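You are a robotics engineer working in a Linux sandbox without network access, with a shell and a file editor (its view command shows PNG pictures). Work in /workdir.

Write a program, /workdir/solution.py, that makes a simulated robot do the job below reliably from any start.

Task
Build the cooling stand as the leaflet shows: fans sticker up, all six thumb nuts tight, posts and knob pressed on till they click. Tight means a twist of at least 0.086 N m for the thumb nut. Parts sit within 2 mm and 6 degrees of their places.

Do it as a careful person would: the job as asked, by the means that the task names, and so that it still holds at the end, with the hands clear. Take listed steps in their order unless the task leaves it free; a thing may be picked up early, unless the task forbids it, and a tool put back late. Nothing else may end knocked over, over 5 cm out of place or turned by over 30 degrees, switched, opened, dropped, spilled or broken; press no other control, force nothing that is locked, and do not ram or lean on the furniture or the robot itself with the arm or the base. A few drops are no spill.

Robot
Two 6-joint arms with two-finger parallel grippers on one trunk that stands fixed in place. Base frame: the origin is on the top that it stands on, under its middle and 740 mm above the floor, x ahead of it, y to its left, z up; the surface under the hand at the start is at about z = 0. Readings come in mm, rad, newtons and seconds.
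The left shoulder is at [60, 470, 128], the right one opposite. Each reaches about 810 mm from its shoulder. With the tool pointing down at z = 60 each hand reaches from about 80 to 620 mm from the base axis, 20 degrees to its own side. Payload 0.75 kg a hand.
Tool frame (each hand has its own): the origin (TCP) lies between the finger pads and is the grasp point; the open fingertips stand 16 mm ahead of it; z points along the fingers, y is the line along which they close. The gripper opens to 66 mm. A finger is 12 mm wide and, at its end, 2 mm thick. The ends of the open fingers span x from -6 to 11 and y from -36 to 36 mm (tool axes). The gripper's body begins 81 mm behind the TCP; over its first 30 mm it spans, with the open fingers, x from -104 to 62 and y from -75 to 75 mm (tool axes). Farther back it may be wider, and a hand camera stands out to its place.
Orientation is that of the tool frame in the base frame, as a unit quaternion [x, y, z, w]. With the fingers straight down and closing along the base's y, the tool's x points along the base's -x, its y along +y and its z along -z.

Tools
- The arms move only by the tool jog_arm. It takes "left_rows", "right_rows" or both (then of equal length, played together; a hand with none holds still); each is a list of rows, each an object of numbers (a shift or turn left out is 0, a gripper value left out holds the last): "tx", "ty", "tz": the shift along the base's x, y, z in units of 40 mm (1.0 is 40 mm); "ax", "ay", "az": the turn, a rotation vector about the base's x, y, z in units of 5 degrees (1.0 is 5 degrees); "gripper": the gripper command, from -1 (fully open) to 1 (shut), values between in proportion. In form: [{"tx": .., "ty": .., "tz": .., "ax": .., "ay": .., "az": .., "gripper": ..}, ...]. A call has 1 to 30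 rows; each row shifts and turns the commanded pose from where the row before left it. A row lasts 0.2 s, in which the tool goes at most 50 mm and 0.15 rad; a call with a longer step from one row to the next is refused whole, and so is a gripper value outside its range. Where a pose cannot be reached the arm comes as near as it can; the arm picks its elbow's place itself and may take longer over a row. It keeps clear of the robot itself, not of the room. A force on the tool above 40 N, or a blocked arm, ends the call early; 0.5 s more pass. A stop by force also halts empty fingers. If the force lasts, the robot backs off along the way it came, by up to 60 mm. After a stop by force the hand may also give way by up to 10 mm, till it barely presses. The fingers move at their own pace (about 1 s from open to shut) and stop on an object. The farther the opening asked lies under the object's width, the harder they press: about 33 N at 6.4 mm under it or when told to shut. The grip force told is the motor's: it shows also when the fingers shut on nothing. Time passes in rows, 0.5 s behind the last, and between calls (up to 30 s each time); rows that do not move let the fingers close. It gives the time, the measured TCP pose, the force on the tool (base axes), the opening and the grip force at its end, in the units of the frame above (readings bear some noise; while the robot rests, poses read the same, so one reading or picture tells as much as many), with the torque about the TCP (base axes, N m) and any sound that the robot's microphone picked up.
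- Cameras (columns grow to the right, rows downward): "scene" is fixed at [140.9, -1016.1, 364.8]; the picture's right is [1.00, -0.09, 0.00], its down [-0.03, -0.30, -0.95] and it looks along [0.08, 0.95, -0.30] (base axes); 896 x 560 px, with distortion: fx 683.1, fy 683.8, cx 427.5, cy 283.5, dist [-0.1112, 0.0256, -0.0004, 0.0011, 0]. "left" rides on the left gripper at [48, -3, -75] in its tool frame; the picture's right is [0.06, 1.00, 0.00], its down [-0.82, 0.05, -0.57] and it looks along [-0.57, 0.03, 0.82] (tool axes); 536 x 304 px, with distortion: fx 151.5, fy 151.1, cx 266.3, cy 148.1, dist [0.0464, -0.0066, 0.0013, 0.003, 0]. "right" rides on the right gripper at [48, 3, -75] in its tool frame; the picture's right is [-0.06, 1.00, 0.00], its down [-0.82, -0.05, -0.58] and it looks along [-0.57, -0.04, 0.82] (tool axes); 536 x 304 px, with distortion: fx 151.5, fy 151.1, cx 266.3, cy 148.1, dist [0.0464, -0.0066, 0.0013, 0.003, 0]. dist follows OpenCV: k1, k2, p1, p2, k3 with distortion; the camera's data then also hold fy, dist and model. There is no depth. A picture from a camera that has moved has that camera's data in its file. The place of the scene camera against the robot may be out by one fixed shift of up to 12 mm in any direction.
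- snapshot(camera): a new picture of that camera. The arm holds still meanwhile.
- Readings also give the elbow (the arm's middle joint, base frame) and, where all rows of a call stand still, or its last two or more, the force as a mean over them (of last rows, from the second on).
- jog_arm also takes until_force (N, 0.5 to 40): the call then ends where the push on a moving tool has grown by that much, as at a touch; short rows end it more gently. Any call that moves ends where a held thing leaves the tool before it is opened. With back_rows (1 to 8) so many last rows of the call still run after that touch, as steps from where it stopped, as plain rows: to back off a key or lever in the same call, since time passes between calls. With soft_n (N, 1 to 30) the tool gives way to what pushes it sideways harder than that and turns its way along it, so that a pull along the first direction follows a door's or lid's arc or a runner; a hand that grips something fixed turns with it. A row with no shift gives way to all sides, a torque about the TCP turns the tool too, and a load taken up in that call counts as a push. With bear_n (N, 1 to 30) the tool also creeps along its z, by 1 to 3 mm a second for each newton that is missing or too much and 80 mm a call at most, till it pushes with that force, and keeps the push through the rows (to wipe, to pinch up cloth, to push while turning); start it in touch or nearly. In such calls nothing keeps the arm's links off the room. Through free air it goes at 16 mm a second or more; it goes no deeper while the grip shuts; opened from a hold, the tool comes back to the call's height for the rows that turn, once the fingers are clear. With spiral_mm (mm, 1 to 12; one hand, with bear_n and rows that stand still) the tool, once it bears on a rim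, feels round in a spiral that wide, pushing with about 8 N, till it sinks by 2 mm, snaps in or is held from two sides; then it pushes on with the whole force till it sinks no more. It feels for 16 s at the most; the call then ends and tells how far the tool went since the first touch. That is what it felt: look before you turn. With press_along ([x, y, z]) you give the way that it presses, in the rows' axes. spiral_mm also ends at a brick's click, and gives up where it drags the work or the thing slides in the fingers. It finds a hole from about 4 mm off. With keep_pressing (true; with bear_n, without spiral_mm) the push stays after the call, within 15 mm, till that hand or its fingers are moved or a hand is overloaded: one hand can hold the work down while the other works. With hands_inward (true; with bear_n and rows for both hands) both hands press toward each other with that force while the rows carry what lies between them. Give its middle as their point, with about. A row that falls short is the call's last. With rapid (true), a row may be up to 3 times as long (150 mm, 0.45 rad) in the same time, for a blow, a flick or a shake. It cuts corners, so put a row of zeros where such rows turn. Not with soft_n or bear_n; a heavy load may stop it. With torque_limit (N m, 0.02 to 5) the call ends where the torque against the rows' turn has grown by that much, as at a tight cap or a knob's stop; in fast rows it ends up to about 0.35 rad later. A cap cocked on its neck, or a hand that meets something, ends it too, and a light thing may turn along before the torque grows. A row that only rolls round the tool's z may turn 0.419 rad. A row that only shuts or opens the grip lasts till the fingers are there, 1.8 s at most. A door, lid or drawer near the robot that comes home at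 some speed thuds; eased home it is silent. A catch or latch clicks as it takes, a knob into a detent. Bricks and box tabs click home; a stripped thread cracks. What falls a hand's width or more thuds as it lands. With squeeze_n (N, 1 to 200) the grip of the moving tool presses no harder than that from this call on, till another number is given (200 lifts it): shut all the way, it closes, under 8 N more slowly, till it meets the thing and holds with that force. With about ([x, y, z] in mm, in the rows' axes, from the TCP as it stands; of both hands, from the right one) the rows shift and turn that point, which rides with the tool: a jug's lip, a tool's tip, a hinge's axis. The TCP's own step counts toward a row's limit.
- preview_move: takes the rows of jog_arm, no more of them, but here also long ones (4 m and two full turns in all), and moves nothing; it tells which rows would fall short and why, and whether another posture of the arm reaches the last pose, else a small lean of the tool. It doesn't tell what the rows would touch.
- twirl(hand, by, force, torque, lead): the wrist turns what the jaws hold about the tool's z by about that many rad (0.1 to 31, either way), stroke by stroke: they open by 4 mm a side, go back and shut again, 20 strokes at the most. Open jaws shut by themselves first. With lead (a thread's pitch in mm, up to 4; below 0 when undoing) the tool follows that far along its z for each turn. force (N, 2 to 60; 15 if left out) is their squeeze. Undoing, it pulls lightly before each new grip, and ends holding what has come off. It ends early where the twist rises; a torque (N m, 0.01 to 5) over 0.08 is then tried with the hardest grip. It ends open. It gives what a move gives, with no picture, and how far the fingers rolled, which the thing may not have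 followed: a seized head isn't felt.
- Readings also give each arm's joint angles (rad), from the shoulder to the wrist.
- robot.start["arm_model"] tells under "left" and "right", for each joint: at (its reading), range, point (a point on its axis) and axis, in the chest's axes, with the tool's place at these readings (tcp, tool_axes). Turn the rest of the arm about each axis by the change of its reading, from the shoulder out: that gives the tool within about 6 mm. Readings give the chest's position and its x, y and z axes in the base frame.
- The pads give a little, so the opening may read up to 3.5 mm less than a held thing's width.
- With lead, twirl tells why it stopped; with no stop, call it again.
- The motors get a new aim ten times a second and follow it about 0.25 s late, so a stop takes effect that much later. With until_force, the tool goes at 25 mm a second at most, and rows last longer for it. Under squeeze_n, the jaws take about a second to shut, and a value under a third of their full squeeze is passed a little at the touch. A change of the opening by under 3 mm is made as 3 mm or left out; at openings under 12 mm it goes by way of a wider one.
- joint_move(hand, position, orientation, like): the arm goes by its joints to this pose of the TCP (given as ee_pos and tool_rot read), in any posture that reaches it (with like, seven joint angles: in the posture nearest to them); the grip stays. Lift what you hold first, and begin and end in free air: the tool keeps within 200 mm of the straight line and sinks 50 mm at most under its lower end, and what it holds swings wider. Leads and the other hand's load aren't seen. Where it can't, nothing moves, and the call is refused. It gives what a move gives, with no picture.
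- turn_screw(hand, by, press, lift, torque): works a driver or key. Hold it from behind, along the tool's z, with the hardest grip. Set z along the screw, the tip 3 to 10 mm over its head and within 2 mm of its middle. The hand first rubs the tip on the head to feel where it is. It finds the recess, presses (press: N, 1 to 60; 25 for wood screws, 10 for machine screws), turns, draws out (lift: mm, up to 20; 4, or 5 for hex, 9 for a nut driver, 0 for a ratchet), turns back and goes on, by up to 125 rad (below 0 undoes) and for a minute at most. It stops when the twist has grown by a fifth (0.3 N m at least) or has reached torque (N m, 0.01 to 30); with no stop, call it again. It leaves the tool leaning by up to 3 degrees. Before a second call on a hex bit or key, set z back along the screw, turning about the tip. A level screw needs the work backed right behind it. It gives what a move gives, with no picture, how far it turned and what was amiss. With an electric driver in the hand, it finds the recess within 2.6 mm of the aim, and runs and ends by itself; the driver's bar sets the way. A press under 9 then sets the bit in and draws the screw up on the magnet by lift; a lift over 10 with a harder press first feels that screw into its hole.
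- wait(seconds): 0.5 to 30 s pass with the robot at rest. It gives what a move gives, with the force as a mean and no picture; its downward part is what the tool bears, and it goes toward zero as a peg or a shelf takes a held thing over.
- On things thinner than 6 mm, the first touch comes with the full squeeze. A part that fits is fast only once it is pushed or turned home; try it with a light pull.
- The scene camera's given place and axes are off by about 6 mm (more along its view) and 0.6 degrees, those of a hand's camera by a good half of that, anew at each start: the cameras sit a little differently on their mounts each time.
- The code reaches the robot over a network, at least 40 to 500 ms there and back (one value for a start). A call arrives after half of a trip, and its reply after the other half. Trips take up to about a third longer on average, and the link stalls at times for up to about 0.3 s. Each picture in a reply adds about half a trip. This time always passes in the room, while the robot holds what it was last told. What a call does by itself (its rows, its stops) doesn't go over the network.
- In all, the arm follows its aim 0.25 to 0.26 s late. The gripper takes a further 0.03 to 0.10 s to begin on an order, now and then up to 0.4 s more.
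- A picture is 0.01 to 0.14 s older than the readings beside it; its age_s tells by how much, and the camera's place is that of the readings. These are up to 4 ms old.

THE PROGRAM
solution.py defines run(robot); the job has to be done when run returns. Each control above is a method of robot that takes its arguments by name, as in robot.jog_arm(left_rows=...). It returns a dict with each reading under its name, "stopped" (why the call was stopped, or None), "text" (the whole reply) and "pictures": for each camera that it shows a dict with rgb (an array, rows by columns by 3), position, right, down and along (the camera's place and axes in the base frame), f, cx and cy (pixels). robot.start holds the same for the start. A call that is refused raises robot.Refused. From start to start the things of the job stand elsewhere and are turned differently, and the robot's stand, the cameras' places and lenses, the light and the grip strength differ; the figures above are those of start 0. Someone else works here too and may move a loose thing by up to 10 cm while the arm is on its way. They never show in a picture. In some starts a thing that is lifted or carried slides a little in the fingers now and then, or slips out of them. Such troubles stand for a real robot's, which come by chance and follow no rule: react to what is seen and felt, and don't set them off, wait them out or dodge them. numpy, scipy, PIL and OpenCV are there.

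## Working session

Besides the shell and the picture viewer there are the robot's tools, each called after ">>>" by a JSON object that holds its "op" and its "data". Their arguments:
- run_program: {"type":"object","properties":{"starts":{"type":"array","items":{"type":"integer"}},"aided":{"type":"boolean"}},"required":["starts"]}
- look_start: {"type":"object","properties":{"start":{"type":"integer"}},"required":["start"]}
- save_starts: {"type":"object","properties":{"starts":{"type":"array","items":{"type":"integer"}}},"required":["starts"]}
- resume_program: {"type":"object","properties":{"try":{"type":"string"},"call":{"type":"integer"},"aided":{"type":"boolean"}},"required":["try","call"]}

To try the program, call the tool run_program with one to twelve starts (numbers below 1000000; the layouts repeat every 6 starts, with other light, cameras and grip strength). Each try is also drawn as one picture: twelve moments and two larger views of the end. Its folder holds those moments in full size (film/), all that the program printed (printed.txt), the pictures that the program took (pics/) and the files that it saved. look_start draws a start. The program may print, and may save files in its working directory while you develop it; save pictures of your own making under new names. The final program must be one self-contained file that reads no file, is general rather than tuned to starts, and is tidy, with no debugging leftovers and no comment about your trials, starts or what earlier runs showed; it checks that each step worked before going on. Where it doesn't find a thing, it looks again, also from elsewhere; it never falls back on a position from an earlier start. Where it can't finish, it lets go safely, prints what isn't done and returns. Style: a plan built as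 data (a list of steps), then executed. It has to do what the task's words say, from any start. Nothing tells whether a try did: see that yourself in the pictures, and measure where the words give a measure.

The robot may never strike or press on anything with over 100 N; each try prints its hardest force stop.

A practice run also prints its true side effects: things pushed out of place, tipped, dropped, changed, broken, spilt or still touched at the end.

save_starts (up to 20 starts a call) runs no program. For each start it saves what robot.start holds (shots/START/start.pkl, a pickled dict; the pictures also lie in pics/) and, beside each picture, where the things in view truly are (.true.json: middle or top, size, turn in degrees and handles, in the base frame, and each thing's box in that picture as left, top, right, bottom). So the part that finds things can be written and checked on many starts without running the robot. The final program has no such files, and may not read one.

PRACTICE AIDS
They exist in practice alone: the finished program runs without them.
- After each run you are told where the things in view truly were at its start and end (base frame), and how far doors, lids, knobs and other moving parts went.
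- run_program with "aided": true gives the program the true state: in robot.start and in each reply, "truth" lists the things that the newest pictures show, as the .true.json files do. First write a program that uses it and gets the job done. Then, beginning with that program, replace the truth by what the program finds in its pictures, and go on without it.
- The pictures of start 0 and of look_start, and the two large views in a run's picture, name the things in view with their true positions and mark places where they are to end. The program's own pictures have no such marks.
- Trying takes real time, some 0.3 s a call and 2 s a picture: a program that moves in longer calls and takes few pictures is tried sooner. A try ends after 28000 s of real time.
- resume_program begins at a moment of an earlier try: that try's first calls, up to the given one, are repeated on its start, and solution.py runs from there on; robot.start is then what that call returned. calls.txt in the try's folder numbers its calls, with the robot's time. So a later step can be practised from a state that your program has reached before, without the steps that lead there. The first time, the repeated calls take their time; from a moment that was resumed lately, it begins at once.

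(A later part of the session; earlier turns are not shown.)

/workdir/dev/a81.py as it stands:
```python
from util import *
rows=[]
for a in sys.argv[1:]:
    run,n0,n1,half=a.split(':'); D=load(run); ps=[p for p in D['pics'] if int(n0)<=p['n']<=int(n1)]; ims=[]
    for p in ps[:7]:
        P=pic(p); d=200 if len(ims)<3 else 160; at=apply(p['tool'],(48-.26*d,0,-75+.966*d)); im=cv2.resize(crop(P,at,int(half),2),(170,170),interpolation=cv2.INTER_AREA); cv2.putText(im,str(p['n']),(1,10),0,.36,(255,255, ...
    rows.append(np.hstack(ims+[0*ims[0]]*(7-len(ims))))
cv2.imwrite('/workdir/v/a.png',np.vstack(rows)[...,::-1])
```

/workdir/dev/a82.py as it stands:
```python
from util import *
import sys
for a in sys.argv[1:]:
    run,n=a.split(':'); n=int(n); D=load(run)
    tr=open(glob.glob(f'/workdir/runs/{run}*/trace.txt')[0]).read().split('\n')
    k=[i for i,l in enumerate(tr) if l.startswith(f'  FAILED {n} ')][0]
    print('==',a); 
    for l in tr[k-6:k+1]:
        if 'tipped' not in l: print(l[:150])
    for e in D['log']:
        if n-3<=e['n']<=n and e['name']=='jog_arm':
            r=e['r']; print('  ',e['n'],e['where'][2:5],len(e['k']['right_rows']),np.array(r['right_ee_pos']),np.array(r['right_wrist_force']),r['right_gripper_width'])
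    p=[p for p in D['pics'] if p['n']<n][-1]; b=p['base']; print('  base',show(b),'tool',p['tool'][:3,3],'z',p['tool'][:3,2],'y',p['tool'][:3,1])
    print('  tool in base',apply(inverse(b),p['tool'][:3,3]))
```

>>> {"op": "run_program", "data": {"starts": [10,11,12,13,14,15,16,17,18,19,80], "aided": true}}

```text
start 10: the program ran to its end; ended at 2460 s after 1262 calls; force stops 0; side effects: none; picture: runs/036_start10/film.png
truly, at the start (base frame, mm): cooling stand base middle [248.0, -216.0, 31.0], turned -105.0 degrees; dust filter middle [151.0, 81.0, 4.0], turned -91.0 degrees; white fan middle [202.0, -13.0, 8.0], turned -84.0 degrees; finger guard middle [222.0, -420.0, 11.0], turned -94.0 degrees; dust filter middle [297.0, 93.0, 4.0], turned -76.0 degrees; white fan middle [279.0, 3.0, 8.0], turned -103.0 degrees; finger guard middle [304.0, -425.0, 11.0], turned -94.0 degrees; dust filter middle [435.0, 99.0, 4.0], turned -89.0 degrees; white fan middle [412.0, 1.0, 8.0], turned -78.0 degrees; finger guard middle [386.0, -431.0, 11.0], turned -94.0 degrees; thumb nut middle [434.0, -220.0, 6.0], turned 65.0 degrees; thumb nut middle [386.0, -138.0, 6.0], turned 104.0 degrees; thumb nut middle [388.0, -203.0, 6.0], turned 91.0 degrees; thumb nut middle [422.0, -281.0, 6.0], turned 82.0 degrees; thumb nut middle [386.0, -289.0, 6.0], turned 92.0 degrees; thumb nut middle [419.0, -331.0, 6.0], turned 111.0 degrees
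truly, at the end (base frame, mm): cooling stand base middle [248.0, -216.0, 31.0], turned -105.0 degrees; dust filter middle [262.0, -220.0, 32.0], turned -105.0 degrees; white fan middle [281.0, -148.0, 43.0], turned -105.0 degrees; finger guard middle [242.0, -291.0, 52.0], turned -105.0 degrees; dust filter middle [282.0, -147.0, 32.0], turned -105.0 degrees; white fan middle [242.0, -292.0, 43.0], turned 165.0 degrees; finger guard middle [262.0, -220.0, 52.0], turned -15.0 degrees; dust filter middle [242.0, -291.0, 32.0], turned -105.0 degrees; white fan middle [263.0, -219.0, 43.0], turned -16.0 degrees; finger guard middle [282.0, -148.0, 52.0], turned -15.0 degrees; thumb nut middle [248.0, -195.0, 64.0], turned 64.0 degrees; thumb nut middle [386.0, -138.0, 6.0], turned 104.0 degrees; thumb nut middle [296.0, -172.0, 64.0], turned 103.0 degrees; thumb nut middle [422.0, -281.0, 6.0], turned 82.0 degrees; thumb nut middle [408.0, -372.0, 6.0], turned 79.0 degrees; thumb nut middle [419.0, -331.0, 6.0], turned 111.0 degrees
move
done; retries 12

start 11: the program ran to its end; ended at 3147 s after 1471 calls; force stops 1, the hardest at 40 N; side effects: none; picture: runs/036_start11/film.png
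truly, at the start (base frame, mm): cooling stand base middle [224.0, -209.0, 31.0], turned -68.0 degrees; dust filter middle [226.0, 123.0, 4.0], turned -82.0 degrees; white fan middle [145.0, 2.0, 8.0], turned -95.0 degrees; finger guard middle [261.0, -418.0, 11.0], turned -90.0 degrees; dust filter middle [296.0, 97.0, 4.0], turned -87.0 degrees; white fan middle [313.0, -8.0, 8.0], turned -90.0 degrees; finger guard middle [343.0, -418.0, 11.0], turned -90.0 degrees; dust filter middle [382.0, 123.0, 4.0], turned -77.0 degrees; white fan middle [429.0, 4.0, 8.0], turned -90.0 degrees; finger guard middle [425.0, -418.0, 11.0], turned -90.0 degrees; thumb nut middle [400.0, -47.0, 6.0], turned 59.0 degrees; thumb nut middle [425.0, -213.0, 6.0], turned 72.0 degrees; thumb nut middle [377.0, -118.0, 6.0], turned 103.0 degrees; thumb nut middle [371.0, -240.0, 6.0], turned 125.0 degrees; thumb nut middle [402.0, -284.0, 6.0], turned 84.0 degrees; thumb nut middle [426.0, -353.0, 6.0], turned 55.0 degrees
truly, at the end (base frame, mm): cooling stand base middle [223.0, -209.0, 31.0], turned -68.0 degrees; dust filter middle [210.0, -133.0, 32.0], turned 112.0 degrees; white fan middle [210.0, -134.0, 43.0], turned 112.0 degrees; finger guard middle [238.0, -203.0, 52.0], turned -68.0 degrees; dust filter middle [238.0, -203.0, 32.0], turned -158.0 degrees; white fan middle [238.0, -203.0, 43.0], turned -158.0 degrees; finger guard middle [209.0, -134.0, 52.0], turned -68.0 degrees; dust filter middle [265.0, -274.0, 32.0], turned -158.0 degrees; white fan middle [264.0, -273.0, 43.0], turned -158.0 degrees; finger guard middle [265.0, -273.0, 52.0], turned -68.0 degrees; thumb nut middle [211.0, -192.0, 64.0], turned 86.0 degrees; thumb nut middle [425.0, -213.0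, 6.0], turned 72.0 degrees; thumb nut middle [377.0, -118.0, 6.0], turned 103.0 degrees; thumb nut middle [410.0, -322.0, 6.0], turned 112.0 degrees; thumb nut middle [236.0, -145.0, 64.0], turned 85.0 degrees; thumb nut middle [426.0, -353.0, 6.0], turned 55.0 degrees
move
done; retries 13

start 12: the program ran to its end; ended at 2174 s after 1300 calls; force stops 3, the hardest at 43 N; side effects: none; picture: runs/036_start12/film.png
truly, at the start (base frame, mm): cooling stand base middle [274.0, -206.0, 31.0], turned -85.0 degrees; dust filter middle [198.0, 60.0, 4.0], turned -81.0 degrees; white fan middle [104.0, -21.0, 8.0], turned -71.0 degrees; finger guard middle [268.0, -420.0, 11.0], turned -84.0 degrees; dust filter middle [309.0, 107.0, 4.0], turned -69.0 degrees; white fan middle [280.0, 4.0, 8.0], turned -89.0 degrees; finger guard middle [349.0, -411.0, 11.0], turned -84.0 degrees; dust filter middle [406.0, 96.0, 4.0], turned -80.0 degrees; white fan middle [421.0, -31.0, 8.0], turned -92.0 degrees; finger guard middle [431.0, -402.0, 11.0], turned -84.0 degrees; thumb nut middle [419.0, -179.0, 6.0], turned 127.0 degrees; thumb nut middle [399.0, -93.0, 6.0], turned 96.0 degrees; thumb nut middle [384.0, -168.0, 6.0], turned 99.0 degrees; thumb nut middle [405.0, -246.0, 6.0], turned 80.0 degrees; thumb nut middle [447.0, -247.0, 6.0], turned 80.0 degrees; thumb nut middle [422.0, -313.0, 6.0], turned 66.0 degrees
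truly, at the end (base frame, mm): cooling stand base middle [274.0, -206.0, 31.0], turned -85.0 degrees; dust filter middle [281.0, -130.0, 32.0], turned -85.0 degrees; white fan middle [296.0, -280.0, 43.0], turned 95.0 degrees; finger guard middle [295.0, -279.0, 52.0], turned 5.0 degrees; dust filter middle [289.0, -204.0, 32.0], turned -175.0 degrees; white fan middle [288.0, -205.0, 43.0], turned -85.0 degrees; finger guard middle [288.0, -205.0, 52.0], turned -85.0 degrees; dust filter middle [296.0, -279.0, 32.0], turned -175.0 degrees; white fan middle [281.0, -130.0, 43.0], turned -85.0 degrees; finger guard middle [282.0, -129.0, 52.0], turned 5.0 degrees; thumb nut middle [419.0, -179.0, 6.0], turned 127.0 degrees; thumb nut middle [303.0, -148.0, 64.0], turned 107.0 degrees; thumb nut middle [384.0, -168.0, 6.0], turned 99.0 degrees; thumb nut middle [373.0, -434.0, 6.0], turned 46.0 degrees; thumb nut middle [447.0, -247.0, 6.0], turned 80.0 degrees; thumb nut middle [267.0, -186.0, 64.0], turned 71.0 degrees
move
done; retries 15

start 13: the program ran to its end; ended at 2672 s after 1448 calls; force stops 0; side effects: none; picture: runs/036_start13/film.png
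truly, at the start (base frame, mm): cooling stand base middle [258.0, -204.0, 31.0], turned -87.0 degrees; dust filter middle [95.0, -29.0, 4.0], turned -55.0 degrees; white fan middle [179.0, -5.0, 8.0], turned -99.0 degrees; finger guard middle [269.0, -416.0, 11.0], turned -96.0 degrees; dust filter middle [212.0, 108.0, 4.0], turned -75.0 degrees; white fan middle [256.0, -3.0, 8.0], turned -76.0 degrees; finger guard middle [351.0, -425.0, 11.0], turned -96.0 degrees; dust filter middle [308.0, 114.0, 4.0], turned -89.0 degrees; white fan middle [414.0, -20.0, 8.0], turned -74.0 degrees; finger guard middle [432.0, -434.0, 11.0], turned -96.0 degrees; thumb nut middle [312.0, 1.0, 6.0], turned 90.0 degrees; thumb nut middle [434.0, -184.0, 6.0], turned 111.0 degrees; thumb nut middle [367.0, -115.0, 6.0], turned 115.0 degrees; thumb nut middle [431.0, -243.0, 6.0], turned 63.0 degrees; thumb nut middle [377.0, -239.0, 6.0], turned 102.0 degrees; thumb nut middle [393.0, -282.0, 6.0], turned 78.0 degrees
truly, at the end (base frame, mm): cooling stand base middle [258.0, -204.0, 31.0], turned -87.0 degrees; dust filter middle [274.0, -202.0, 32.0], turned -87.0 degrees; white fan middle [268.0, -129.0, 43.0], turned -87.0 degrees; finger guard middle [269.0, -127.0, 52.0], turned 4.0 degrees; dust filter middle [268.0, -128.0, 32.0], turned -87.0 degrees; white fan middle [278.0, -278.0, 43.0], turned -87.0 degrees; finger guard middle [277.0, -278.0, 52.0], turned -87.0 degrees; dust filter middle [278.0, -278.0, 32.0], turned -177.0 degrees; white fan middle [274.0, -202.0, 43.0], turned -87.0 degrees; finger guard middle [274.0, -203.0, 52.0], turned 3.0 degrees; thumb nut middle [268.0, 37.0, 6.0], turned 85.0 degrees; thumb nut middle [434.0, -184.0, 6.0], turned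 111.0 degrees; thumb nut middle [252.0, -184.0, 64.0], turned 131.0 degrees; thumb nut middle [431.0, -243.0, 6.0], turned 63.0 degrees; thumb nut middle [290.0, -147.0, 64.0], turned 141.0 degrees; thumb nut middle [414.0, -373.0, 6.0], turned 63.0 degrees
move
done; retries 16

start 14: the program ran to its end; ended at 2832 s after 1420 calls; force stops 0; side effects: none; picture: runs/036_start14/film.png
truly, at the start (base frame, mm): cooling stand base middle [224.0, -214.0, 31.0], turned -114.0 degrees; dust filter middle [226.0, 117.0, 4.0], turned -113.0 degrees; white fan middle [169.0, -1.0, 8.0], turned -70.0 degrees; finger guard middle [251.0, -436.0, 11.0], turned -89.0 degrees; dust filter middle [306.0, 90.0, 4.0], turned -90.0 degrees; white fan middle [280.0, -3.0, 8.0], turned -110.0 degrees; finger guard middle [333.0, -435.0, 11.0], turned -89.0 degrees; dust filter middle [398.0, 94.0, 4.0], turned -67.0 degrees; white fan middle [402.0, 0.0, 8.0], turned -80.0 degrees; finger guard middle [415.0, -433.0, 11.0], turned -89.0 degrees; thumb nut middle [435.0, -149.0, 6.0], turned 110.0 degrees; thumb nut middle [452.0, -238.0, 6.0], turned 88.0 degrees; thumb nut middle [390.0, -130.0, 6.0], turned 100.0 degrees; thumb nut middle [406.0, -192.0, 6.0], turned 102.0 degrees; thumb nut middle [403.0, -256.0, 6.0], turned 105.0 degrees; thumb nut middle [409.0, -315.0, 6.0], turned 128.0 degrees
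truly, at the end (base frame, mm): cooling stand base middle [224.0, -214.0, 31.0], turned -114.0 degrees; dust filter middle [268.0, -152.0, 32.0], turned 156.0 degrees; white fan middle [267.0, -152.0, 43.0], turned -114.0 degrees; finger guard middle [267.0, -152.0, 52.0], turned -24.0 degrees; dust filter middle [238.0, -221.0, 32.0], turned -114.0 degrees; white fan middle [207.0, -289.0, 43.0], turned -114.0 degrees; finger guard middle [207.0, -288.0, 52.0], turned 156.0 degrees; dust filter middle [207.0, -289.0, 32.0], turned -114.0 degrees; white fan middle [238.0, -221.0, 43.0], turned -24.0 degrees; finger guard middle [237.0, -220.0, 52.0], turned -24.0 degrees; thumb nut middle [435.0, -149.0, 6.0], turned 110.0 degrees; thumb nut middle [452.0, -238.0, 6.0], turned 88.0 degrees; thumb nut middle [278.0, -178.0, 64.0], turned 142.0 degrees; thumb nut middle [406.0, -192.0, 6.0], turned 102.0 degrees; thumb nut middle [227.0, -194.0, 64.0], turned -164.0 degrees; thumb nut middle [409.0, -315.0, 6.0], turned 128.0 degrees
move
done; retries 12

start 15: the program ran to its end; ended at 2707 s after 1364 calls; force stops 1, the hardest at 43 N; side effects: none; picture: runs/036_start15/film.png
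truly, at the start (base frame, mm): cooling stand base middle [241.0, -199.0, 31.0], turned -90.0 degrees; dust filter middle [115.0, -49.0, 4.0], turned -105.0 degrees; white fan middle [110.0, -134.0, 8.0], turned -82.0 degrees; finger guard middle [179.0, -389.0, 11.0], turned -95.0 degrees; dust filter middle [203.0, 118.0, 4.0], turned -91.0 degrees; white fan middle [275.0, 5.0, 8.0], turned -96.0 degrees; finger guard middle [260.0, -395.0, 11.0], turned -95.0 degrees; dust filter middle [472.0, 73.0, 4.0], turned -76.0 degrees; white fan middle [387.0, -6.0, 8.0], turned -94.0 degrees; finger guard middle [342.0, -402.0, 11.0], turned -95.0 degrees; thumb nut middle [403.0, -90.0, 6.0], turned 92.0 degrees; thumb nut middle [345.0, -140.0, 6.0], turned 78.0 degrees; thumb nut middle [351.0, -187.0, 6.0], turned 97.0 degrees; thumb nut middle [347.0, -268.0, 6.0], turned 122.0 degrees; thumb nut middle [415.0, -300.0, 6.0], turned 104.0 degrees; thumb nut middle [395.0, -208.0, 6.0], turned 99.0 degrees
truly, at the end (base frame, mm): cooling stand base middle [241.0, -199.0, 31.0], turned -90.0 degrees; dust filter middle [256.0, -124.0, 32.0], turned 0.0 degrees; white fan middle [256.0, -123.0, 43.0], turned -90.0 degrees; finger guard middle [256.0, -274.0, 52.0], turned 0.0 degrees; dust filter middle [256.0, -199.0, 32.0], turned 180.0 degrees; white fan middle [255.0, -275.0, 43.0], turned 90.0 degrees; finger guard middle [256.0, -199.0, 52.0], turned 1.0 degrees; dust filter middle [256.0, -274.0, 32.0], turned 89.0 degrees; white fan middle [256.0, -199.0, 43.0], turned 180.0 degrees; finger guard middle [256.0, -124.0, 52.0], turned 0.0 degrees; thumb nut middle [276.0, -144.0, 64.0], turned 151.0 degrees; thumb nut middle [236.0, -179.0, 64.0], turned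 122.0 degrees; thumb nut middle [351.0, -187.0, 6.0], turned 97.0 degrees; thumb nut middle [396.0, -336.0, 6.0], turned 125.0 degrees; thumb nut middle [415.0, -300.0, 6.0], turned 104.0 degrees; thumb nut middle [395.0, -208.0, 6.0], turned 99.0 degrees
move
done; retries 18

start 16: the program ran to its end; ended at 2680 s after 1217 calls; force stops 1, the hardest at 40 N; side effects: none; picture: runs/036_start16/film.png
truly, at the start (base frame, mm): cooling stand base middle [248.0, -216.0, 31.0], turned -105.0 degrees; dust filter middle [151.0, 81.0, 4.0], turned -91.0 degrees; white fan middle [202.0, -13.0, 8.0], turned -84.0 degrees; finger guard middle [222.0, -420.0, 11.0], turned -94.0 degrees; dust filter middle [297.0, 93.0, 4.0], turned -76.0 degrees; white fan middle [279.0, 3.0, 8.0], turned -103.0 degrees; finger guard middle [304.0, -425.0, 11.0], turned -94.0 degrees; dust filter middle [435.0, 99.0, 4.0], turned -89.0 degrees; white fan middle [412.0, 1.0, 8.0], turned -78.0 degrees; finger guard middle [386.0, -431.0, 11.0], turned -94.0 degrees; thumb nut middle [434.0, -220.0, 6.0], turned 65.0 degrees; thumb nut middle [386.0, -138.0, 6.0], turned 104.0 degrees; thumb nut middle [388.0, -203.0, 6.0], turned 91.0 degrees; thumb nut middle [422.0, -281.0, 6.0], turned 82.0 degrees; thumb nut middle [386.0, -289.0, 6.0], turned 92.0 degrees; thumb nut middle [419.0, -331.0, 6.0], turned 111.0 degrees
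truly, at the end (base frame, mm): cooling stand base middle [248.0, -216.0, 31.0], turned -105.0 degrees; dust filter middle [282.0, -147.0, 32.0], turned 165.0 degrees; white fan middle [282.0, -148.0, 43.0], turned -105.0 degrees; finger guard middle [222.0, -420.0, 11.0], turned -94.0 degrees; dust filter middle [262.0, -219.0, 32.0], turned -15.0 degrees; white fan middle [119.0, -133.0, 25.0], turned -111.0 degrees; finger guard middle [262.0, -220.0, 52.0], turned -106.0 degrees; dust filter middle [435.0, 99.0, 4.0], turned -89.0 degrees; white fan middle [262.0, -219.0, 43.0], turned -105.0 degrees; finger guard middle [282.0, -147.0, 52.0], turned -15.0 degrees; thumb nut middle [434.0, -220.0, 6.0], turned 65.0 degrees; thumb nut middle [386.0, -138.0, 6.0], turned 104.0 degrees; thumb nut middle [248.0, -195.0, 64.0], turned 137.0 degrees; thumb nut middle [422.0, -281.0, 6.0], turned 82.0 degrees; thumb nut middle [353.0, -128.0, 6.0], turned 81.0 degrees; thumb nut middle [419.0, -331.0, 6.0], turned 111.0 degrees
drop
gave up at thumb nut 2
done; retries 16

start 17: the program ran to its end; ended at 2058 s after 1169 calls; force stops 0; side effects: none; picture: runs/036_start17/film.png
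truly, at the start (base frame, mm): cooling stand base middle [224.0, -209.0, 31.0], turned -68.0 degrees; dust filter middle [226.0, 123.0, 4.0], turned -82.0 degrees; white fan middle [145.0, 2.0, 8.0], turned -95.0 degrees; finger guard middle [261.0, -418.0, 11.0], turned -90.0 degrees; dust filter middle [296.0, 97.0, 4.0], turned -87.0 degrees; white fan middle [313.0, -8.0, 8.0], turned -90.0 degrees; finger guard middle [343.0, -418.0, 11.0], turned -90.0 degrees; dust filter middle [382.0, 123.0, 4.0], turned -77.0 degrees; white fan middle [429.0, 4.0, 8.0], turned -90.0 degrees; finger guard middle [425.0, -418.0, 11.0], turned -90.0 degrees; thumb nut middle [400.0, -47.0, 6.0], turned 59.0 degrees; thumb nut middle [425.0, -213.0, 6.0], turned 72.0 degrees; thumb nut middle [377.0, -118.0, 6.0], turned 103.0 degrees; thumb nut middle [371.0, -240.0, 6.0], turned 125.0 degrees; thumb nut middle [402.0, -284.0, 6.0], turned 84.0 degrees; thumb nut middle [426.0, -353.0, 6.0], turned 55.0 degrees
truly, at the end (base frame, mm): cooling stand base middle [223.0, -211.0, 31.0], turned -68.0 degrees; dust filter middle [236.0, -205.0, 32.0], turned -158.0 degrees; white fan middle [236.0, -206.0, 43.0], turned -68.0 degrees; finger guard middle [142.0, -22.0, 2.0], turned 81.0 degrees; dust filter middle [209.0, -135.0, 32.0], turned -68.0 degrees; white fan middle [209.0, -136.0, 43.0], turned -158.0 degrees; finger guard middle [209.0, -136.0, 52.0], turned 112.0 degrees; dust filter middle [382.0, 123.0, 4.0], turned -77.0 degrees; white fan middle [429.0, 4.0, 8.0], turned -90.0 degrees; finger guard middle [237.0, -205.0, 52.0], turned -67.0 degrees; thumb nut middle [400.0, -47.0, 6.0], turned 59.0 degrees; thumb nut middle [425.0, -213.0, 6.0], turned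 72.0 degrees; thumb nut middle [377.0, -118.0, 6.0], turned 103.0 degrees; thumb nut middle [235.0, -147.0, 64.0], turned -27.0 degrees; thumb nut middle [211.0, -194.0, 64.0], turned -165.0 degrees; thumb nut middle [426.0, -353.0, 6.0], turned 55.0 degrees
drop
gave up at thumb nut 3
done; retries 16

start 18: the program ran to its end; ended at 2292 s after 1204 calls; force stops 0; side effects: none; picture: runs/036_start18/film.png
truly, at the start (base frame, mm): cooling stand base middle [274.0, -206.0, 31.0], turned -85.0 degrees; dust filter middle [198.0, 60.0, 4.0], turned -81.0 degrees; white fan middle [104.0, -21.0, 8.0], turned -71.0 degrees; finger guard middle [268.0, -420.0, 11.0], turned -84.0 degrees; dust filter middle [309.0, 107.0, 4.0], turned -69.0 degrees; white fan middle [280.0, 4.0, 8.0], turned -89.0 degrees; finger guard middle [349.0, -411.0, 11.0], turned -84.0 degrees; dust filter middle [406.0, 96.0, 4.0], turned -80.0 degrees; white fan middle [421.0, -31.0, 8.0], turned -92.0 degrees; finger guard middle [431.0, -402.0, 11.0], turned -84.0 degrees; thumb nut middle [419.0, -179.0, 6.0], turned 127.0 degrees; thumb nut middle [399.0, -93.0, 6.0], turned 96.0 degrees; thumb nut middle [384.0, -168.0, 6.0], turned 99.0 degrees; thumb nut middle [405.0, -246.0, 6.0], turned 80.0 degrees; thumb nut middle [447.0, -247.0, 6.0], turned 80.0 degrees; thumb nut middle [422.0, -313.0, 6.0], turned 66.0 degrees
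truly, at the end (base frame, mm): cooling stand base middle [274.0, -206.0, 31.0], turned -85.0 degrees; dust filter middle [282.0, -130.0, 32.0], turned 96.0 degrees; white fan middle [104.0, -21.0, 8.0], turned -71.0 degrees; finger guard middle [282.0, -129.0, 52.0], turned 95.0 degrees; dust filter middle [289.0, -204.0, 32.0], turned -175.0 degrees; white fan middle [289.0, -204.0, 43.0], turned -85.0 degrees; finger guard middle [288.0, -205.0, 52.0], turned -174.0 degrees; dust filter middle [406.0, 96.0, 4.0], turned -80.0 degrees; white fan middle [282.0, -130.0, 43.0], turned 6.0 degrees; finger guard middle [431.0, -402.0, 11.0], turned -84.0 degrees; thumb nut middle [419.0, -179.0, 6.0], turned 127.0 degrees; thumb nut middle [399.0, -93.0, 6.0], turned 96.0 degrees; thumb nut middle [267.0, -186.0, 64.0], turned 119.0 degrees; thumb nut middle [304.0, -134.0, 61.0], turned -176.0 degrees; thumb nut middle [447.0, -247.0, 6.0], turned 80.0 degrees; thumb nut middle [303.0, -148.0, 64.0], turned 75.0 degrees
drop
done; retries 11

start 19: the program ran to its end; ended at 3172 s after 1371 calls; force stops 0; side effects: none; picture: runs/036_start19/film.png
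truly, at the start (base frame, mm): cooling stand base middle [258.0, -204.0, 31.0], turned -87.0 degrees; dust filter middle [95.0, -29.0, 4.0], turned -55.0 degrees; white fan middle [179.0, -5.0, 8.0], turned -99.0 degrees; finger guard middle [269.0, -416.0, 11.0], turned -96.0 degrees; dust filter middle [212.0, 108.0, 4.0], turned -75.0 degrees; white fan middle [256.0, -3.0, 8.0], turned -76.0 degrees; finger guard middle [351.0, -425.0, 11.0], turned -96.0 degrees; dust filter middle [308.0, 114.0, 4.0], turned -89.0 degrees; white fan middle [414.0, -20.0, 8.0], turned -74.0 degrees; finger guard middle [432.0, -434.0, 11.0], turned -96.0 degrees; thumb nut middle [312.0, 1.0, 6.0], turned 90.0 degrees; thumb nut middle [434.0, -184.0, 6.0], turned 111.0 degrees; thumb nut middle [367.0, -115.0, 6.0], turned 115.0 degrees; thumb nut middle [431.0, -243.0, 6.0], turned 63.0 degrees; thumb nut middle [377.0, -239.0, 6.0], turned 102.0 degrees; thumb nut middle [393.0, -282.0, 6.0], turned 78.0 degrees
truly, at the end (base frame, mm): cooling stand base middle [258.0, -206.0, 31.0], turned -87.0 degrees; dust filter middle [269.0, -129.0, 32.0], turned -177.0 degrees; white fan middle [395.0, -209.0, 13.0], turned 30.0 degrees; finger guard middle [268.0, -129.0, 52.0], turned 4.0 degrees; dust filter middle [272.0, -205.0, 32.0], turned 93.0 degrees; white fan middle [272.0, -205.0, 43.0], turned 3.0 degrees; finger guard middle [120.0, -216.0, 2.0], turned -12.0 degrees; dust filter middle [308.0, 114.0, 4.0], turned -89.0 degrees; white fan middle [268.0, -130.0, 43.0], turned 94.0 degrees; finger guard middle [273.0, -204.0, 52.0], turned 3.0 degrees; thumb nut middle [251.0, -186.0, 64.0], turned 121.0 degrees; thumb nut middle [434.0, -184.0, 6.0], turned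 111.0 degrees; thumb nut middle [289.0, -148.0, 64.0], turned -82.0 degrees; thumb nut middle [431.0, -243.0, 6.0], turned 63.0 degrees; thumb nut middle [376.0, -240.0, 6.0], turned 102.0 degrees; thumb nut middle [393.0, -282.0, 6.0], turned 78.0 degrees
drop
gave up at post 1
done; retries 15

start 80: the program ran to its end; ended at 581 s after 357 calls; force stops 0; side effects: none; picture: runs/036_start80/film.png
truly, at the start (base frame, mm): cooling stand base middle [224.0, -214.0, 31.0], turned -114.0 degrees; dust filter middle [226.0, 117.0, 4.0], turned -113.0 degrees; white fan middle [169.0, -1.0, 8.0], turned -70.0 degrees; finger guard middle [251.0, -436.0, 11.0], turned -89.0 degrees; dust filter middle [306.0, 90.0, 4.0], turned -90.0 degrees; white fan middle [280.0, -3.0, 8.0], turned -110.0 degrees; finger guard middle [333.0, -435.0, 11.0], turned -89.0 degrees; dust filter middle [398.0, 94.0, 4.0], turned -67.0 degrees; white fan middle [402.0, 0.0, 8.0], turned -80.0 degrees; finger guard middle [415.0, -433.0, 11.0], turned -89.0 degrees; thumb nut middle [435.0, -149.0, 6.0], turned 110.0 degrees; thumb nut middle [452.0, -238.0, 6.0], turned 88.0 degrees; thumb nut middle [390.0, -130.0, 6.0], turned 100.0 degrees; thumb nut middle [406.0, -192.0, 6.0], turned 102.0 degrees; thumb nut middle [403.0, -256.0, 6.0], turned 105.0 degrees; thumb nut middle [409.0, -315.0, 6.0], turned 128.0 degrees
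truly, at the end (base frame, mm): cooling stand base middle [224.0, -214.0, 31.0], turned -114.0 degrees; dust filter middle [238.0, -220.0, 32.0], turned 156.0 degrees; white fan middle [169.0, -1.0, 8.0], turned -70.0 degrees; finger guard middle [251.0, -436.0, 11.0], turned -89.0 degrees; dust filter middle [268.0, -152.0, 32.0], turned -114.0 degrees; white fan middle [268.0, -152.0, 44.0], turned -114.0 degrees; finger guard middle [333.0, -435.0, 11.0], turned -89.0 degrees; dust filter middle [208.0, -289.0, 32.0], turned -114.0 degrees; white fan middle [402.0, 0.0, 8.0], turned -80.0 degrees; finger guard middle [415.0, -433.0, 11.0], turned -89.0 degrees; thumb nut middle [435.0, -149.0, 6.0], turned 110.0 degrees; thumb nut middle [452.0, -238.0, 6.0], turned 88.0 degrees; thumb nut middle [390.0, -130.0, 6.0], turned 100.0 degrees; thumb nut middle [406.0, -192.0, 6.0], turned 102.0 degrees; thumb nut middle [403.0, -256.0, 6.0], turned 105.0 degrees; thumb nut middle [409.0, -315.0, 6.0], turned 128.0 degrees
plain
done; retries 0
```

```bash
cd /workdir/dev; python3 trd.py 036 | sed -E 's/F\[[0-9]+ the [a-z ]+ is not where it was\]/NW/g; s/g\(t[0-3] p-?[08] l[0-9]\)/g/g; s/DROP\/mv/mv/' | grep -vE "^[a-z]+ [0-9] (laid[lr] )?mv[-0-9,]+ g found[0-9.]+ NW g( laidl g)? $" | cut -c1-400
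```

```text
== 036_start10
the s laidl mv130,87,93,173 
filt 1 NW laidl laidl mv92,175,115,107 
filt 2 NW laidl laidl mv414,111,493,171 
filt 3 NW laidl laidl mv260,12,254,109 
fan 1 NW laidl mv393,13,436,102 
fan 2 found0.72 NW laidl laidl mv254,110,193,109 
fan 3 NW laidl laidr mv295,-415,332,-488 
guar 1 NW laidr mv212,-412,296,-410 
guar 2 found0.85 NW nodisp[the right arm stopped: stopped in row 14] 
guar 3 s845 found0.67 SLIP877 s891 found0.98 laidr mv372,-278,396,-360 
nut 2 nodisp[the thumb nut is not where it was] 
nut 3 laidr mv210,-478,275,-465 
post 1 found1.00 NW laidr mv451,-488,394,-510 
post 2 NW laidr mv373,-58,326,10 
knob 1 NW 

== 036_start11
the s nodisp[the dust filter is not where it was] 
filt 1 laidl laidl mv293,122,299,60 
filt 2 NW laidl laidl mv387,117,300,114 
filt 3 NW laidl laidl mv149,-1,120,73 
fan 1 NW laidl mv316,-13,333,84 
fan 2 NW laidl laidl mv432,-2,451,94 
fan 3 NW laidl laidr mv342,-422,360,-494 
guar 1 found0.86 NW laidr mv260,-421,232,-500 
guar 2 found0.68 NW F[781 the right arm stopped: stopped in row 4 (right hand): th] s797 found0.95 laidr found0.58 NW nodisp[the finger guard is not where it was] 
guar 3 NW NW s1034 s1081 found1.00 laidr laidr mv371,-245,407,-328 
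nut 2 nodisp[something is in the right hand's way] 
nut 3 nodisp[the post is not where it was] 
post 1 laidr mv197,-475,176,-534 
post 2 NW laidr mv421,-150,429,-77 
knob 1 NW 

== 036_start12
the s laidl mv188,67,118,126 
filt 1 found0.65 NW laidl nodisp[the dust filter is not where it was] 
filt 2 laidl laidl mv396,107,314,108 
filt 3 NW laidl laidl mv272,12,269,104 
fan 1 NW laidl mv269,104,341,108 
fan 2 found0.80 NW laidl laidl mv96,-16,113,82 
fan 3 found0.64 NW laidr mv348,-401,391,-475 
guar 1 NW laidr mv267,-411,239,-488 
guar 2 NW found0.77 NW nodisp[the right arm stopped: stopped in row 3 ] 
guar 3 s794 found0.93 F[805 the right arm stopped: stopped in row 4 (right hand): th] s821 found0.95 F[845 the right arm stopped: stopped in row 4 (right hand): th] s861 found0.93 laidr mv401,-235,399,-331 
nut 2 NW laidr mv398,-332,370,-423 
nut 3 NW laidr mv143,-361,81,-332 
post 1 NW laidr mv206,-454,210,-534 
post 2 NW laidr mv426,-122,409,-32 
knob 1 NW 

== 036_start13
the s laidl mv210,105,132,101 
filt 1 NW laidl laidl mv92,-30,125,60 
filt 2 NW found0.68 NW laidl laidl mv306,110,397,111 
filt 3 NW laidl laidl mv411,-24,438,70 
fan 1 found0.85 NW laidl laidl mv252,-7,284,75 
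fan 2 NW laidl laidl mv285,73,375,96 
fan 3 found0.75 NW laidl found0.53 NW laidr mv262,-419,325,-496 
guar 1 found0.93 NW laidr mv343,-429,340,-527 
guar 2 found0.48 NW NW nodisp[the finger guard is not where it was] 
guar 3 s938 s985 found1.00 laidr mv387,-286,407,-378 
nut 2 NW laidl mv308,-3,276,86 
nut 3 found1.00 NW laidl laidr mv443,-521,384,-535 
post 1 NW laidr mv210,-520,285,-535 
post 2 NW laidr mv445,-115,428,-44 
knob 1 NW 

== 036_start14
the s laidl mv242,114,143,114 
filt 1 found0.76 NW laidl laidl mv322,87,259,108 
filt 2 NW laidl laidl mv414,91,493,137 
filt 3 NW laidl laidl mv296,-6,295,83 
fan 1 NW laidl mv293,81,365,112 
fan 2 NW laidl laidl mv364,112,422,75 
fan 3 NW laidl nodisp[the finger guard slipped out of the fing] 
guar 1 s729 found0.81 nodisp[the right arm stopped: stopped in row 15] 
guar 2 s796 found0.66 NW nodisp[the finger guard is not where it was] 
guar 3 s905 s952 s981 found0.75 laidr laidr mv403,-133,431,-47 
nut 2 found1.00 NW laidr mv417,-259,340,-317 
nut 3 found0.96 NW laidr mv266,-524,339,-523 
post 1 NW laidr mv217,-521,284,-526 
post 2 found0.70 NW laidr mv404,-61,358,3 
knob 1 NW 

== 036_start15
the s laidr mv124,-50,117,46 
filt 1 NW laidl mv213,117,127,140 
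filt 2 found0.76 NW laidl laidl mv481,69,535,143 
filt 3 found0.74 NW laidl laidl mv284,3,329,90 
fan 1 NW nodisp[something is in the left hand's way] 
fan 2 s515 found0.98 laidl laidl mv327,90,408,105 
fan 3 found0.78 NW laidl found0.84 NW laidr mv350,-403,397,-488 
guar 1 found0.58 NW nodisp[the right arm stopped: out of reach] 
guar 2 F[757 the finger guard is not seen in the fingers] F[763 the finger guard is not seen in the fingers] F[769 the finger guard is not seen in the fingers] laidr mv187,-390,234,-476 
guar 3 NW s869 s916 found0.88 F[925 the right arm stopped: stopped in row 4 (right hand): th] s941 found0.92 laidr NW found0.60 NW F[1010 the fingers did not close on the finger guard] s1024 found0.83 laidr mv411,-92,390,-19 
nut 2 found0.88 NW laidr mv354,-270,404,-339 
nut 3 NW laidr mv334,-499,422,-502 
post 1 nodisp[the post is not where it was] 
post 2 laidr mv467,-73,413,0 
knob 1 NW 

== 036_start16
filt 1 DROP94 s107 found1.00 g 
filt 2 laidl DROP216 s232 found1.00 g 
fan 1 DROP289 s304 found1.00 g(t180 p135 l45) laidr s349 g F[still lost ['fan']] 
fan 2 DROP448 s461 found1.00 g(t0 p0 l0 x14) laidr g 
guar 1 DROP530 s543 found0.77 g(t43 p-40 l3 x19) F[557 the right arm stopped: stopped in row 14 (right hand): t] 
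guar 2 DROP631 s644 found1.00 g 
nut 2 DROP691 s706 found0.99 g F[730 the fingers did not close on the thumb nut] s745 found0.94 g F[769 the fingers did not close on the thumb nut] s784 found0.95 g F[801 something is in the right hand's way] s815 found1.00 g F[832 something is in the right hand's way] s846 found0.97 g F[866 something is in the right hand's way] F[still lost ['thumb nut']] 
nut 3 DROP885 s898 found0.70 g(t86 p-60 l26) laidr s937 found0.97 g 
post 1 DROP991 s1004 found0.73 g(t86 p-45 l41) laidr s1045 found0.94 g 
knob 1 DROP1102 s1115 found0.82 g(t83 p55 l28) laidr s1156 found0.94 g 

== 036_start17
filt 1 laidl DROP150 s163 found0.98 g found0.79 NW g 
filt 2 laidl DROP263 s276 found0.98 g 
fan 1 DROP336 s349 found0.95 g(t12 p-8 l4 x-11) laidr g 
fan 2 DROP416 s429 found1.00 g 
guar 1 DROP478 s493 found0.85 g(t1 p38 l39 x-17) laidr s520 found1.00 g 
guar 2 DROP576 s591 found0.91 g(t11 p-8 l3 x13) laidr g 
nut 2 DROP668 s683 found0.77 g(t91 p75 l16) laidr s726 found0.94 g 
nut 3 DROP832 s845 found0.58 g(t89 p75 l14) laidr s887 found0.80 g F[933 the thumb nut stands too high] F[939 the thumb nut stands too high] F[945 the thumb nut stands too high] F[951 the thumb nut stands too high] F[957 the thumb nut stands too high] 
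post 1 DROP972 s985 found0.74 g(t90 p-65 l25) laidr s1030 found0.97 g 
knob 1 DROP1096 s1111 found0.92 g 

== 036_start18
filt 1 DROP100 s113 found0.81 g(t90 p-60 l30) laidr s154 found0.98 g 
filt 2 laidl DROP257 s270 found1.00 g(t0 p0 l0 x20) laidr g 
fan 1 DROP345 s358 found1.00 g 
fan 2 NW laidl DROP453 s466 found1.00 g 
guar 1 DROP517 s532 found1.00 g 
guar 2 DROP613 s628 found0.99 g 
nut 2 DROP682 s697 g F[still lost ['thumb nut']] 
nut 3 DROP761 s774 found0.67 g(t92 p65 l27) laidr s815 found0.91 g 
post 1 DROP876 s891 found0.63 g(t89 p45 l44 x6) laidr s944 found0.86 g(t180 p130 l50) laidr s989 found0.74 g(t88 p45 l43 x6) laidr s1030 found1.00 g 
knob 1 DROP1087 s1100 found0.78 g(t84 p-45 l39) laidr s1144 found0.94 g 

== 036_start19
filt 1 DROP97 s110 found0.96 g(t67 p65 l2) laidr s154 found1.00 g 
filt 2 laidl DROP260 s275 found0.75 g(t89 p-75 l14 x12) laidr s315 found0.98 g 
fan 1 DROP392 s405 found0.96 g(t43 p0 l43 x-10) laidr g 
fan 2 DROP520 s533 g F[still lost ['fan']] 
guar 1 DROP636 s651 found0.93 g 
guar 2 DROP693 s706 found0.87 g(t32 p-30 l4 x-12) laidr g 
nut 2 DROP775 s788 found0.71 g(t96 p-55 l41) laidr s829 found0.79 g 
nut 3 DROP889 s902 found0.70 g(t93 p65 l28) laidr s947 found0.73 g 
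post 1 DROP1012 s1025 found0.67 g(t95 p65 l30 x6) F[1054 the fingers did not close on the post] s1069 found0.72 g(t96 p65 l31 x6) F[1098 the fingers did not close on the post] s1113 found0.68 g(t94 p-100 l6 x-6) F[1137 the fingers did not close on the post] s1151 found0.66 g(t94 p65 l29 x6) F[1180 the fingers did not close on the post] s1195 found0.71 g(t97 p-100 l3 x-6) F[1217 the fingers did not
knob 1 DROP1238 s1251 found0.77 g(t96 p50 l46) laidr s1291 found0.79 g 

== 036_start80
filt 1 laidl 
filt 2 laidl 
filt 3 laidl 
```

```bash
cd /workdir/dev; grep -n "arm stopped" /workdir/runs/036*/trace.txt | sed 's/.*036_//; s/trace.txt//' | cut -c1-170; python3 a82.py 036_start11:781 036_start12:805 036_start12:845 036_start15:925 036_start16:557 | cut -c1-170
```

```text
start10/:364:  displace failed the right arm stopped: stopped in row 14 (right hand): the held thing left the tool; the commanded pose is now the measured one
start11/:327:  FAILED 781 the right arm stopped: stopped in row 4 (right hand): the force on the tool passed its limit at 40 N (the readings are from after the stop); the
start12/:342:  displace failed the right arm stopped: stopped in row 3 (right hand): the force on the tool passed its limit at 40 N (the readings are from after the stop)
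start12/:353:  FAILED 805 the right arm stopped: stopped in row 4 (right hand): the force on the tool passed its limit at 43 N (the readings are from after the stop); the
start12/:364:  FAILED 845 the right arm stopped: stopped in row 4 (right hand): the force on the tool passed its limit at 40 N (the readings are from after the stop); the
start14/:322:  displace failed the right arm stopped: stopped in row 15 (right hand): the held thing left the tool; the commanded pose is now the measured one
start15/:319:  displace failed the right arm stopped: out of reach
start15/:389:  FAILED 925 the right arm stopped: stopped in row 4 (right hand): the force on the tool passed its limit at 43 N (the readings are from after the stop); the
start16/:222:  FAILED 557 the right arm stopped: stopped in row 14 (right hand): the force on the tool passed its limit at 40 N (the readings are from after the stop); th
== 036_start11:781
   base again 0.97 71 [ 225.24 -213.45   28.13    0.02   -0.    -68.88]
  grasp right finger guard [ 231.29 -500.16    7.04] tilt 0 spin 1 pitch 0 lean 0 x 2
   again 0.97 [ 232.22 -501.56    3.55    0.31    0.32   -9.14]
  grasp right finger guard [ 232.22 -501.56    3.55] tilt 0 spin 1 pitch 0 lean 0 x 2
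   again 0.93 [ 232.49 -501.71    2.8     0.24    0.53   -9.21]
   settle 780 0.59 dz 1.71 lean [ 0.27 -0.06  0.23]
  FAILED 781 the right arm stopped: stopped in row 4 (right hand): the force on the tool passed its limit at 40 N (the readings are from after the sto
   779 ['move', 'pick', 'fetch'] 4 [ 234.2 -496.9   27.7] [ 3.5 -0.9 -2.1] 65.9
   780 ['settle', 'g', 'pick'] 4 [ 235.9 -498.1   24.1] [-9.3  2.5 -1.2] 65.9
   781 ['move', 'pick', 'fetch'] 5 [ 236.1 -498.3   16. ] [ 1.4 -2.8  4.8] 65.6
  base [ 225.24 -213.45   28.      0.      0.    -68.88] tool [ 234.09 -501.64   46.41] z [-0.    0.01 -1.  ] y [0.16 0.99 0.01]
  tool in base [272.02 -95.58  18.41]
== 036_start12:805
   entered 0.93 [ 240.41 -486.92    2.48   -0.24   -0.59   -6.09]
  grasp right finger guard [ 240.41 -486.92    2.48] tilt 1 spin -1 pitch 0 lean 1 x 14
   again 0.99 [ 240.12 -486.96    3.     -0.14   -0.56   -6.43]
  grasp right finger guard [ 240.12 -486.96    3.  ] tilt 1 spin -1 pitch 0 lean 1 x 14
   again 1.0 [ 240.39 -486.71    2.81   -0.11   -0.35   -6.28]
   settle 804 0.38 dz 0.47 lean [ 0.33 -0.05  0.17]
  FAILED 805 the right arm stopped: stopped in row 4 (right hand): the force on the tool passed its limit at 43 N (the readings are from after the sto
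   802 ['settle', 'g', 'pick'] 4 [ 252.1 -498.    22.2] [-4.7 -1.  -4.9] 65.9
   803 ['settle', 'g', 'pick'] 4 [ 253.8 -497.8   23.1] [-0.7 -1.2 -2.4] 65.9
   804 ['settle', 'g', 'pick'] 4 [ 253.2 -498.5   23.2] [-2.3 -0.4 -4. ] 65.9
   805 ['move', 'pick', 'fetch'] 5 [ 254.4 -497.3   16.8] [-0.4 -1.6  4.5] 65.6
  base [ 269.39 -197.69   28.      0.      0.    -83.52] tool [ 252.89 -489.65   43.96] z [ 0.01 -0.   -1.  ] y [0.11 0.99 0.  ]
  tool in base [288.23 -49.36  15.96]
== 036_start12:845
   entered 0.95 [ 240.39 -486.97    2.07   -0.02    0.85   83.61]
  grasp right finger guard [ 240.39 -486.97    2.07] tilt 1 spin -1 pitch 0 lean 1 x -10
   again 0.99 [ 240.3  -486.95    2.98   -0.59    0.43   -6.33]
  grasp right finger guard [ 240.3  -486.95    2.98] tilt 1 spin -1 pitch -8 lean 8 x -11
   again 1.0 [ 240.47 -486.85    3.06   -0.63    0.37   -6.13]
   settle 844 0.99 dz -0.24 lean [-0.13 -0.02  0.08]
  FAILED 845 the right arm stopped: stopped in row 4 (right hand): the force on the tool passed its limit at 40 N (the readings are from after the sto
   842 ['settle', 'g', 'pick'] 4 [ 231.9 -497.9   23.5] [ 7.6 -1.  -2.3] 65.9
   843 ['settle', 'g', 'pick'] 4 [ 231.6 -498.4   23.3] [4.2 1.1 0.5] 65.9
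   844 ['settle', 'g', 'pick'] 4 [ 231.6 -498.4   23.3] [-4.   0.8 -1.8] 65.9
   845 ['move', 'pick', 'fetch'] 5 [ 232.5 -498.5   17.2] [ 0.9 -0.5  2.2] 65.6
  base [ 269.66 -197.76   28.      0.      0.    -83.54] tool [ 229.94 -483.71   43.96] z [-0.15  0.01 -0.99] y [ 0.11  0.99 -0.01]
  tool in base [279.67 -71.62  15.96]
== 036_start15:925
   entered 0.88 [ 235.95 -475.93    1.64   -0.35    1.93   -2.5 ]
  grasp right finger guard [ 235.95 -475.93    1.64] tilt 2 spin -1 pitch 0 lean 2 x 2
   again 0.89 [ 235.62 -476.16    2.1    -0.33    1.7    -2.5 ]
  grasp right finger guard [ 235.62 -476.16    2.1 ] tilt 2 spin -1 pitch 0 lean 2 x 2
   again 1.0 [ 235.56 -475.73    2.4    -0.19    0.98   -2.16]
   settle 924 0.39 dz 0.73 lean [ 0.14  0.05 -0.35]
  FAILED 925 the right arm stopped: stopped in row 4 (right hand): the force on the tool passed its limit at 43 N (the readings are from after the sto
   923 ['move', 'pick', 'fetch'] 4 [ 230.2 -474.7   27. ] [-4.   0.1 -0.9] 66.0
   924 ['settle', 'g', 'pick'] 4 [ 229.6 -474.8   23.7] [-2.6  2.3 -1.7] 66.0
   925 ['move', 'pick', 'fetch'] 5 [ 230.9 -474.6   16.7] [ 0.4 -1.7  1.3] 65.3
  base [ 250.33 -200.59   28.     -0.     -0.    -90.39] tool [ 237.47 -475.47   42.78] z [-0.03 -0.   -1.  ] y [ 0.04  1.   -0.  ]
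  tool in base [274.95 -11.    14.78]
== 036_start16:557
  grasp right finger guard [ 214.16 -204.05   48.24] tilt 43 spin -68 pitch -40 lean 3 x 19
  grasp right finger guard [ 214.16 -204.05   48.24] tilt 43 spin -68 pitch -40 lean 3 x 19
   settle 549 0.23 dz 0.64 lean [ 0.    0.09 -0.08]
   settle 551 0.06 dz -0.6 lean [ 0.14 -0.17  0.2 ]
   grip 552 0 -> 48.8 33.0 tool [ 230.32 -205.6    73.71]
   took 552 [ 0.    0.26 -0.   -0.25  0.   -0.03]
  FAILED 557 the right arm stopped: stopped in row 14 (right hand): the force on the tool passed its limit at 40 N (the readings are from after the st
   556 ['move', 'travel', 'put_down'] 30 [ 121.6 -166.4  142.3] [-2.6 13.3  0.5] 48.8
   557 ['move', 'travel', 'put_down'] 15 [  86.9 -152.    55.5] [ 0.   2.2 -2.2] 48.8
  base [ 232.84 -207.66   28.     -0.     -0.   -104.36] tool [ 230.99 -211.54  134.58] z [-0.15  0.02 -0.99] y [ 0.19  0.98 -0.01]
  tool in base [  4.22  -0.83 106.58]
```

```bash
cd /workdir/dev; grep -h "FAILED 557" /workdir/runs/036_start16/trace.txt | cut -c100-300; grep -h -A22 "sought 349" /workdir/runs/036_start16/trace.txt | cut -c1-150 | grep -v settle | head -14;  grep -h -A14 "sought 533" /workdir/runs/036_start19/trace.txt | cut -c1-190 | head -12; python3 a81.py 036_start16:341:365:55 036_start19:525:550:55 036_start16:698:720:30 036_start19:1017:1040:40
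```

```text
s limit at 40 N (the readings are from after the stop); the commanded pose is now the measured one
   sought 349 [ 100. -145.] [array([  76., -295.,   86.]), array([ 166., -163.,   14.]), array([ 19., -40.,  86.]), array([ 184., -121.,    6.]), arra
   tipped 0.47 41 [ 101.74 -139.13   32.07  -87.1   -25.9   -35.24]
   tipped 0.35 65 [  99.32 -158.34   36.55   61.28  -72.78   32.79]
   tipped 0.43 38 [ 102.85 -133.94    7.64  -93.9    37.76   47.75]
   tipped 0.24 63 [  86.29 -145.36   15.96 -110.29  -64.83   16.94]
   tipped 0.2 53 [  67.55 -347.08   63.68   77.44  -34.79   29.24]
   tipped 0.16 43 [  81.05 -353.63   78.66   93.98   47.55  -73.62]
   tipped 0.21 36 [  63.29 -349.05   80.11   61.16   65.81   37.94]
   tipped 0.17 46 [  59.85 -327.73   83.58  174.01   -4.04  -12.13]
   tipped 0.45 40 [ 107.64 -299.64   96.94 -131.27  -18.82  -46.6 ]
   tipped 0.24 43 [  99.63 -310.98  104.41  104.43  112.35   47.63]
   tipped 0.17 44 [  64.08 -295.57   87.97 -119.41 -103.72   11.33]
   tipped 0.23 43 [  65.42 -301.84  110.74  103.04    8.44  -97.77]
   tipped 0.23 62 [ 159.04 -121.43   66.54   44.97   19.9    22.18]
   sought 533 [ 339.21 -301.15] [array([ 189.21, -379.15,   86.  ]), array([ 297.21, -373.15,   74.  ]), array([ 369.21, -235.15,   58.  ]), array([ 465.21, -325.15,   86.  ])]
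   tipped 0.32 28 [ 161.94 -398.71   85.14   82.34   83.8    24.59]
   tipped 0.34 24 [ 152.21 -400.19   82.75 -107.79  -37.06    1.43]
   tipped 0.17 36 [ 136.36 -431.48   94.69 -105.44  -73.08   84.51]
   tipped 0.21 29 [ 146.37 -410.98   93.3   -89.48  -32.98   42.05]
   tipped 0.3 52 [ 194.35 -389.63   88.58  141.51   37.76   48.17]
   tipped 0.21 55 [ 207.6  -398.81   82.45  111.83  117.25   56.69]
   tipped 0.24 42 [ 190.92 -411.1    65.92  -97.36  -70.37   72.17]
   tipped 0.22 43 [ 189.31 -375.06  106.9   -56.37  -18.32   12.66]
   tipped 0.3 57 [ 271.05 -385.02   48.7   -94.05    1.37   31.96]
   tipped 0.28 53 [ 269.22 -391.74   67.56   90.62   33.52   -1.75]
   tipped 0.21 74 [ 323.9  -357.73   79.03 -106.77 -113.48  -13.86]
```

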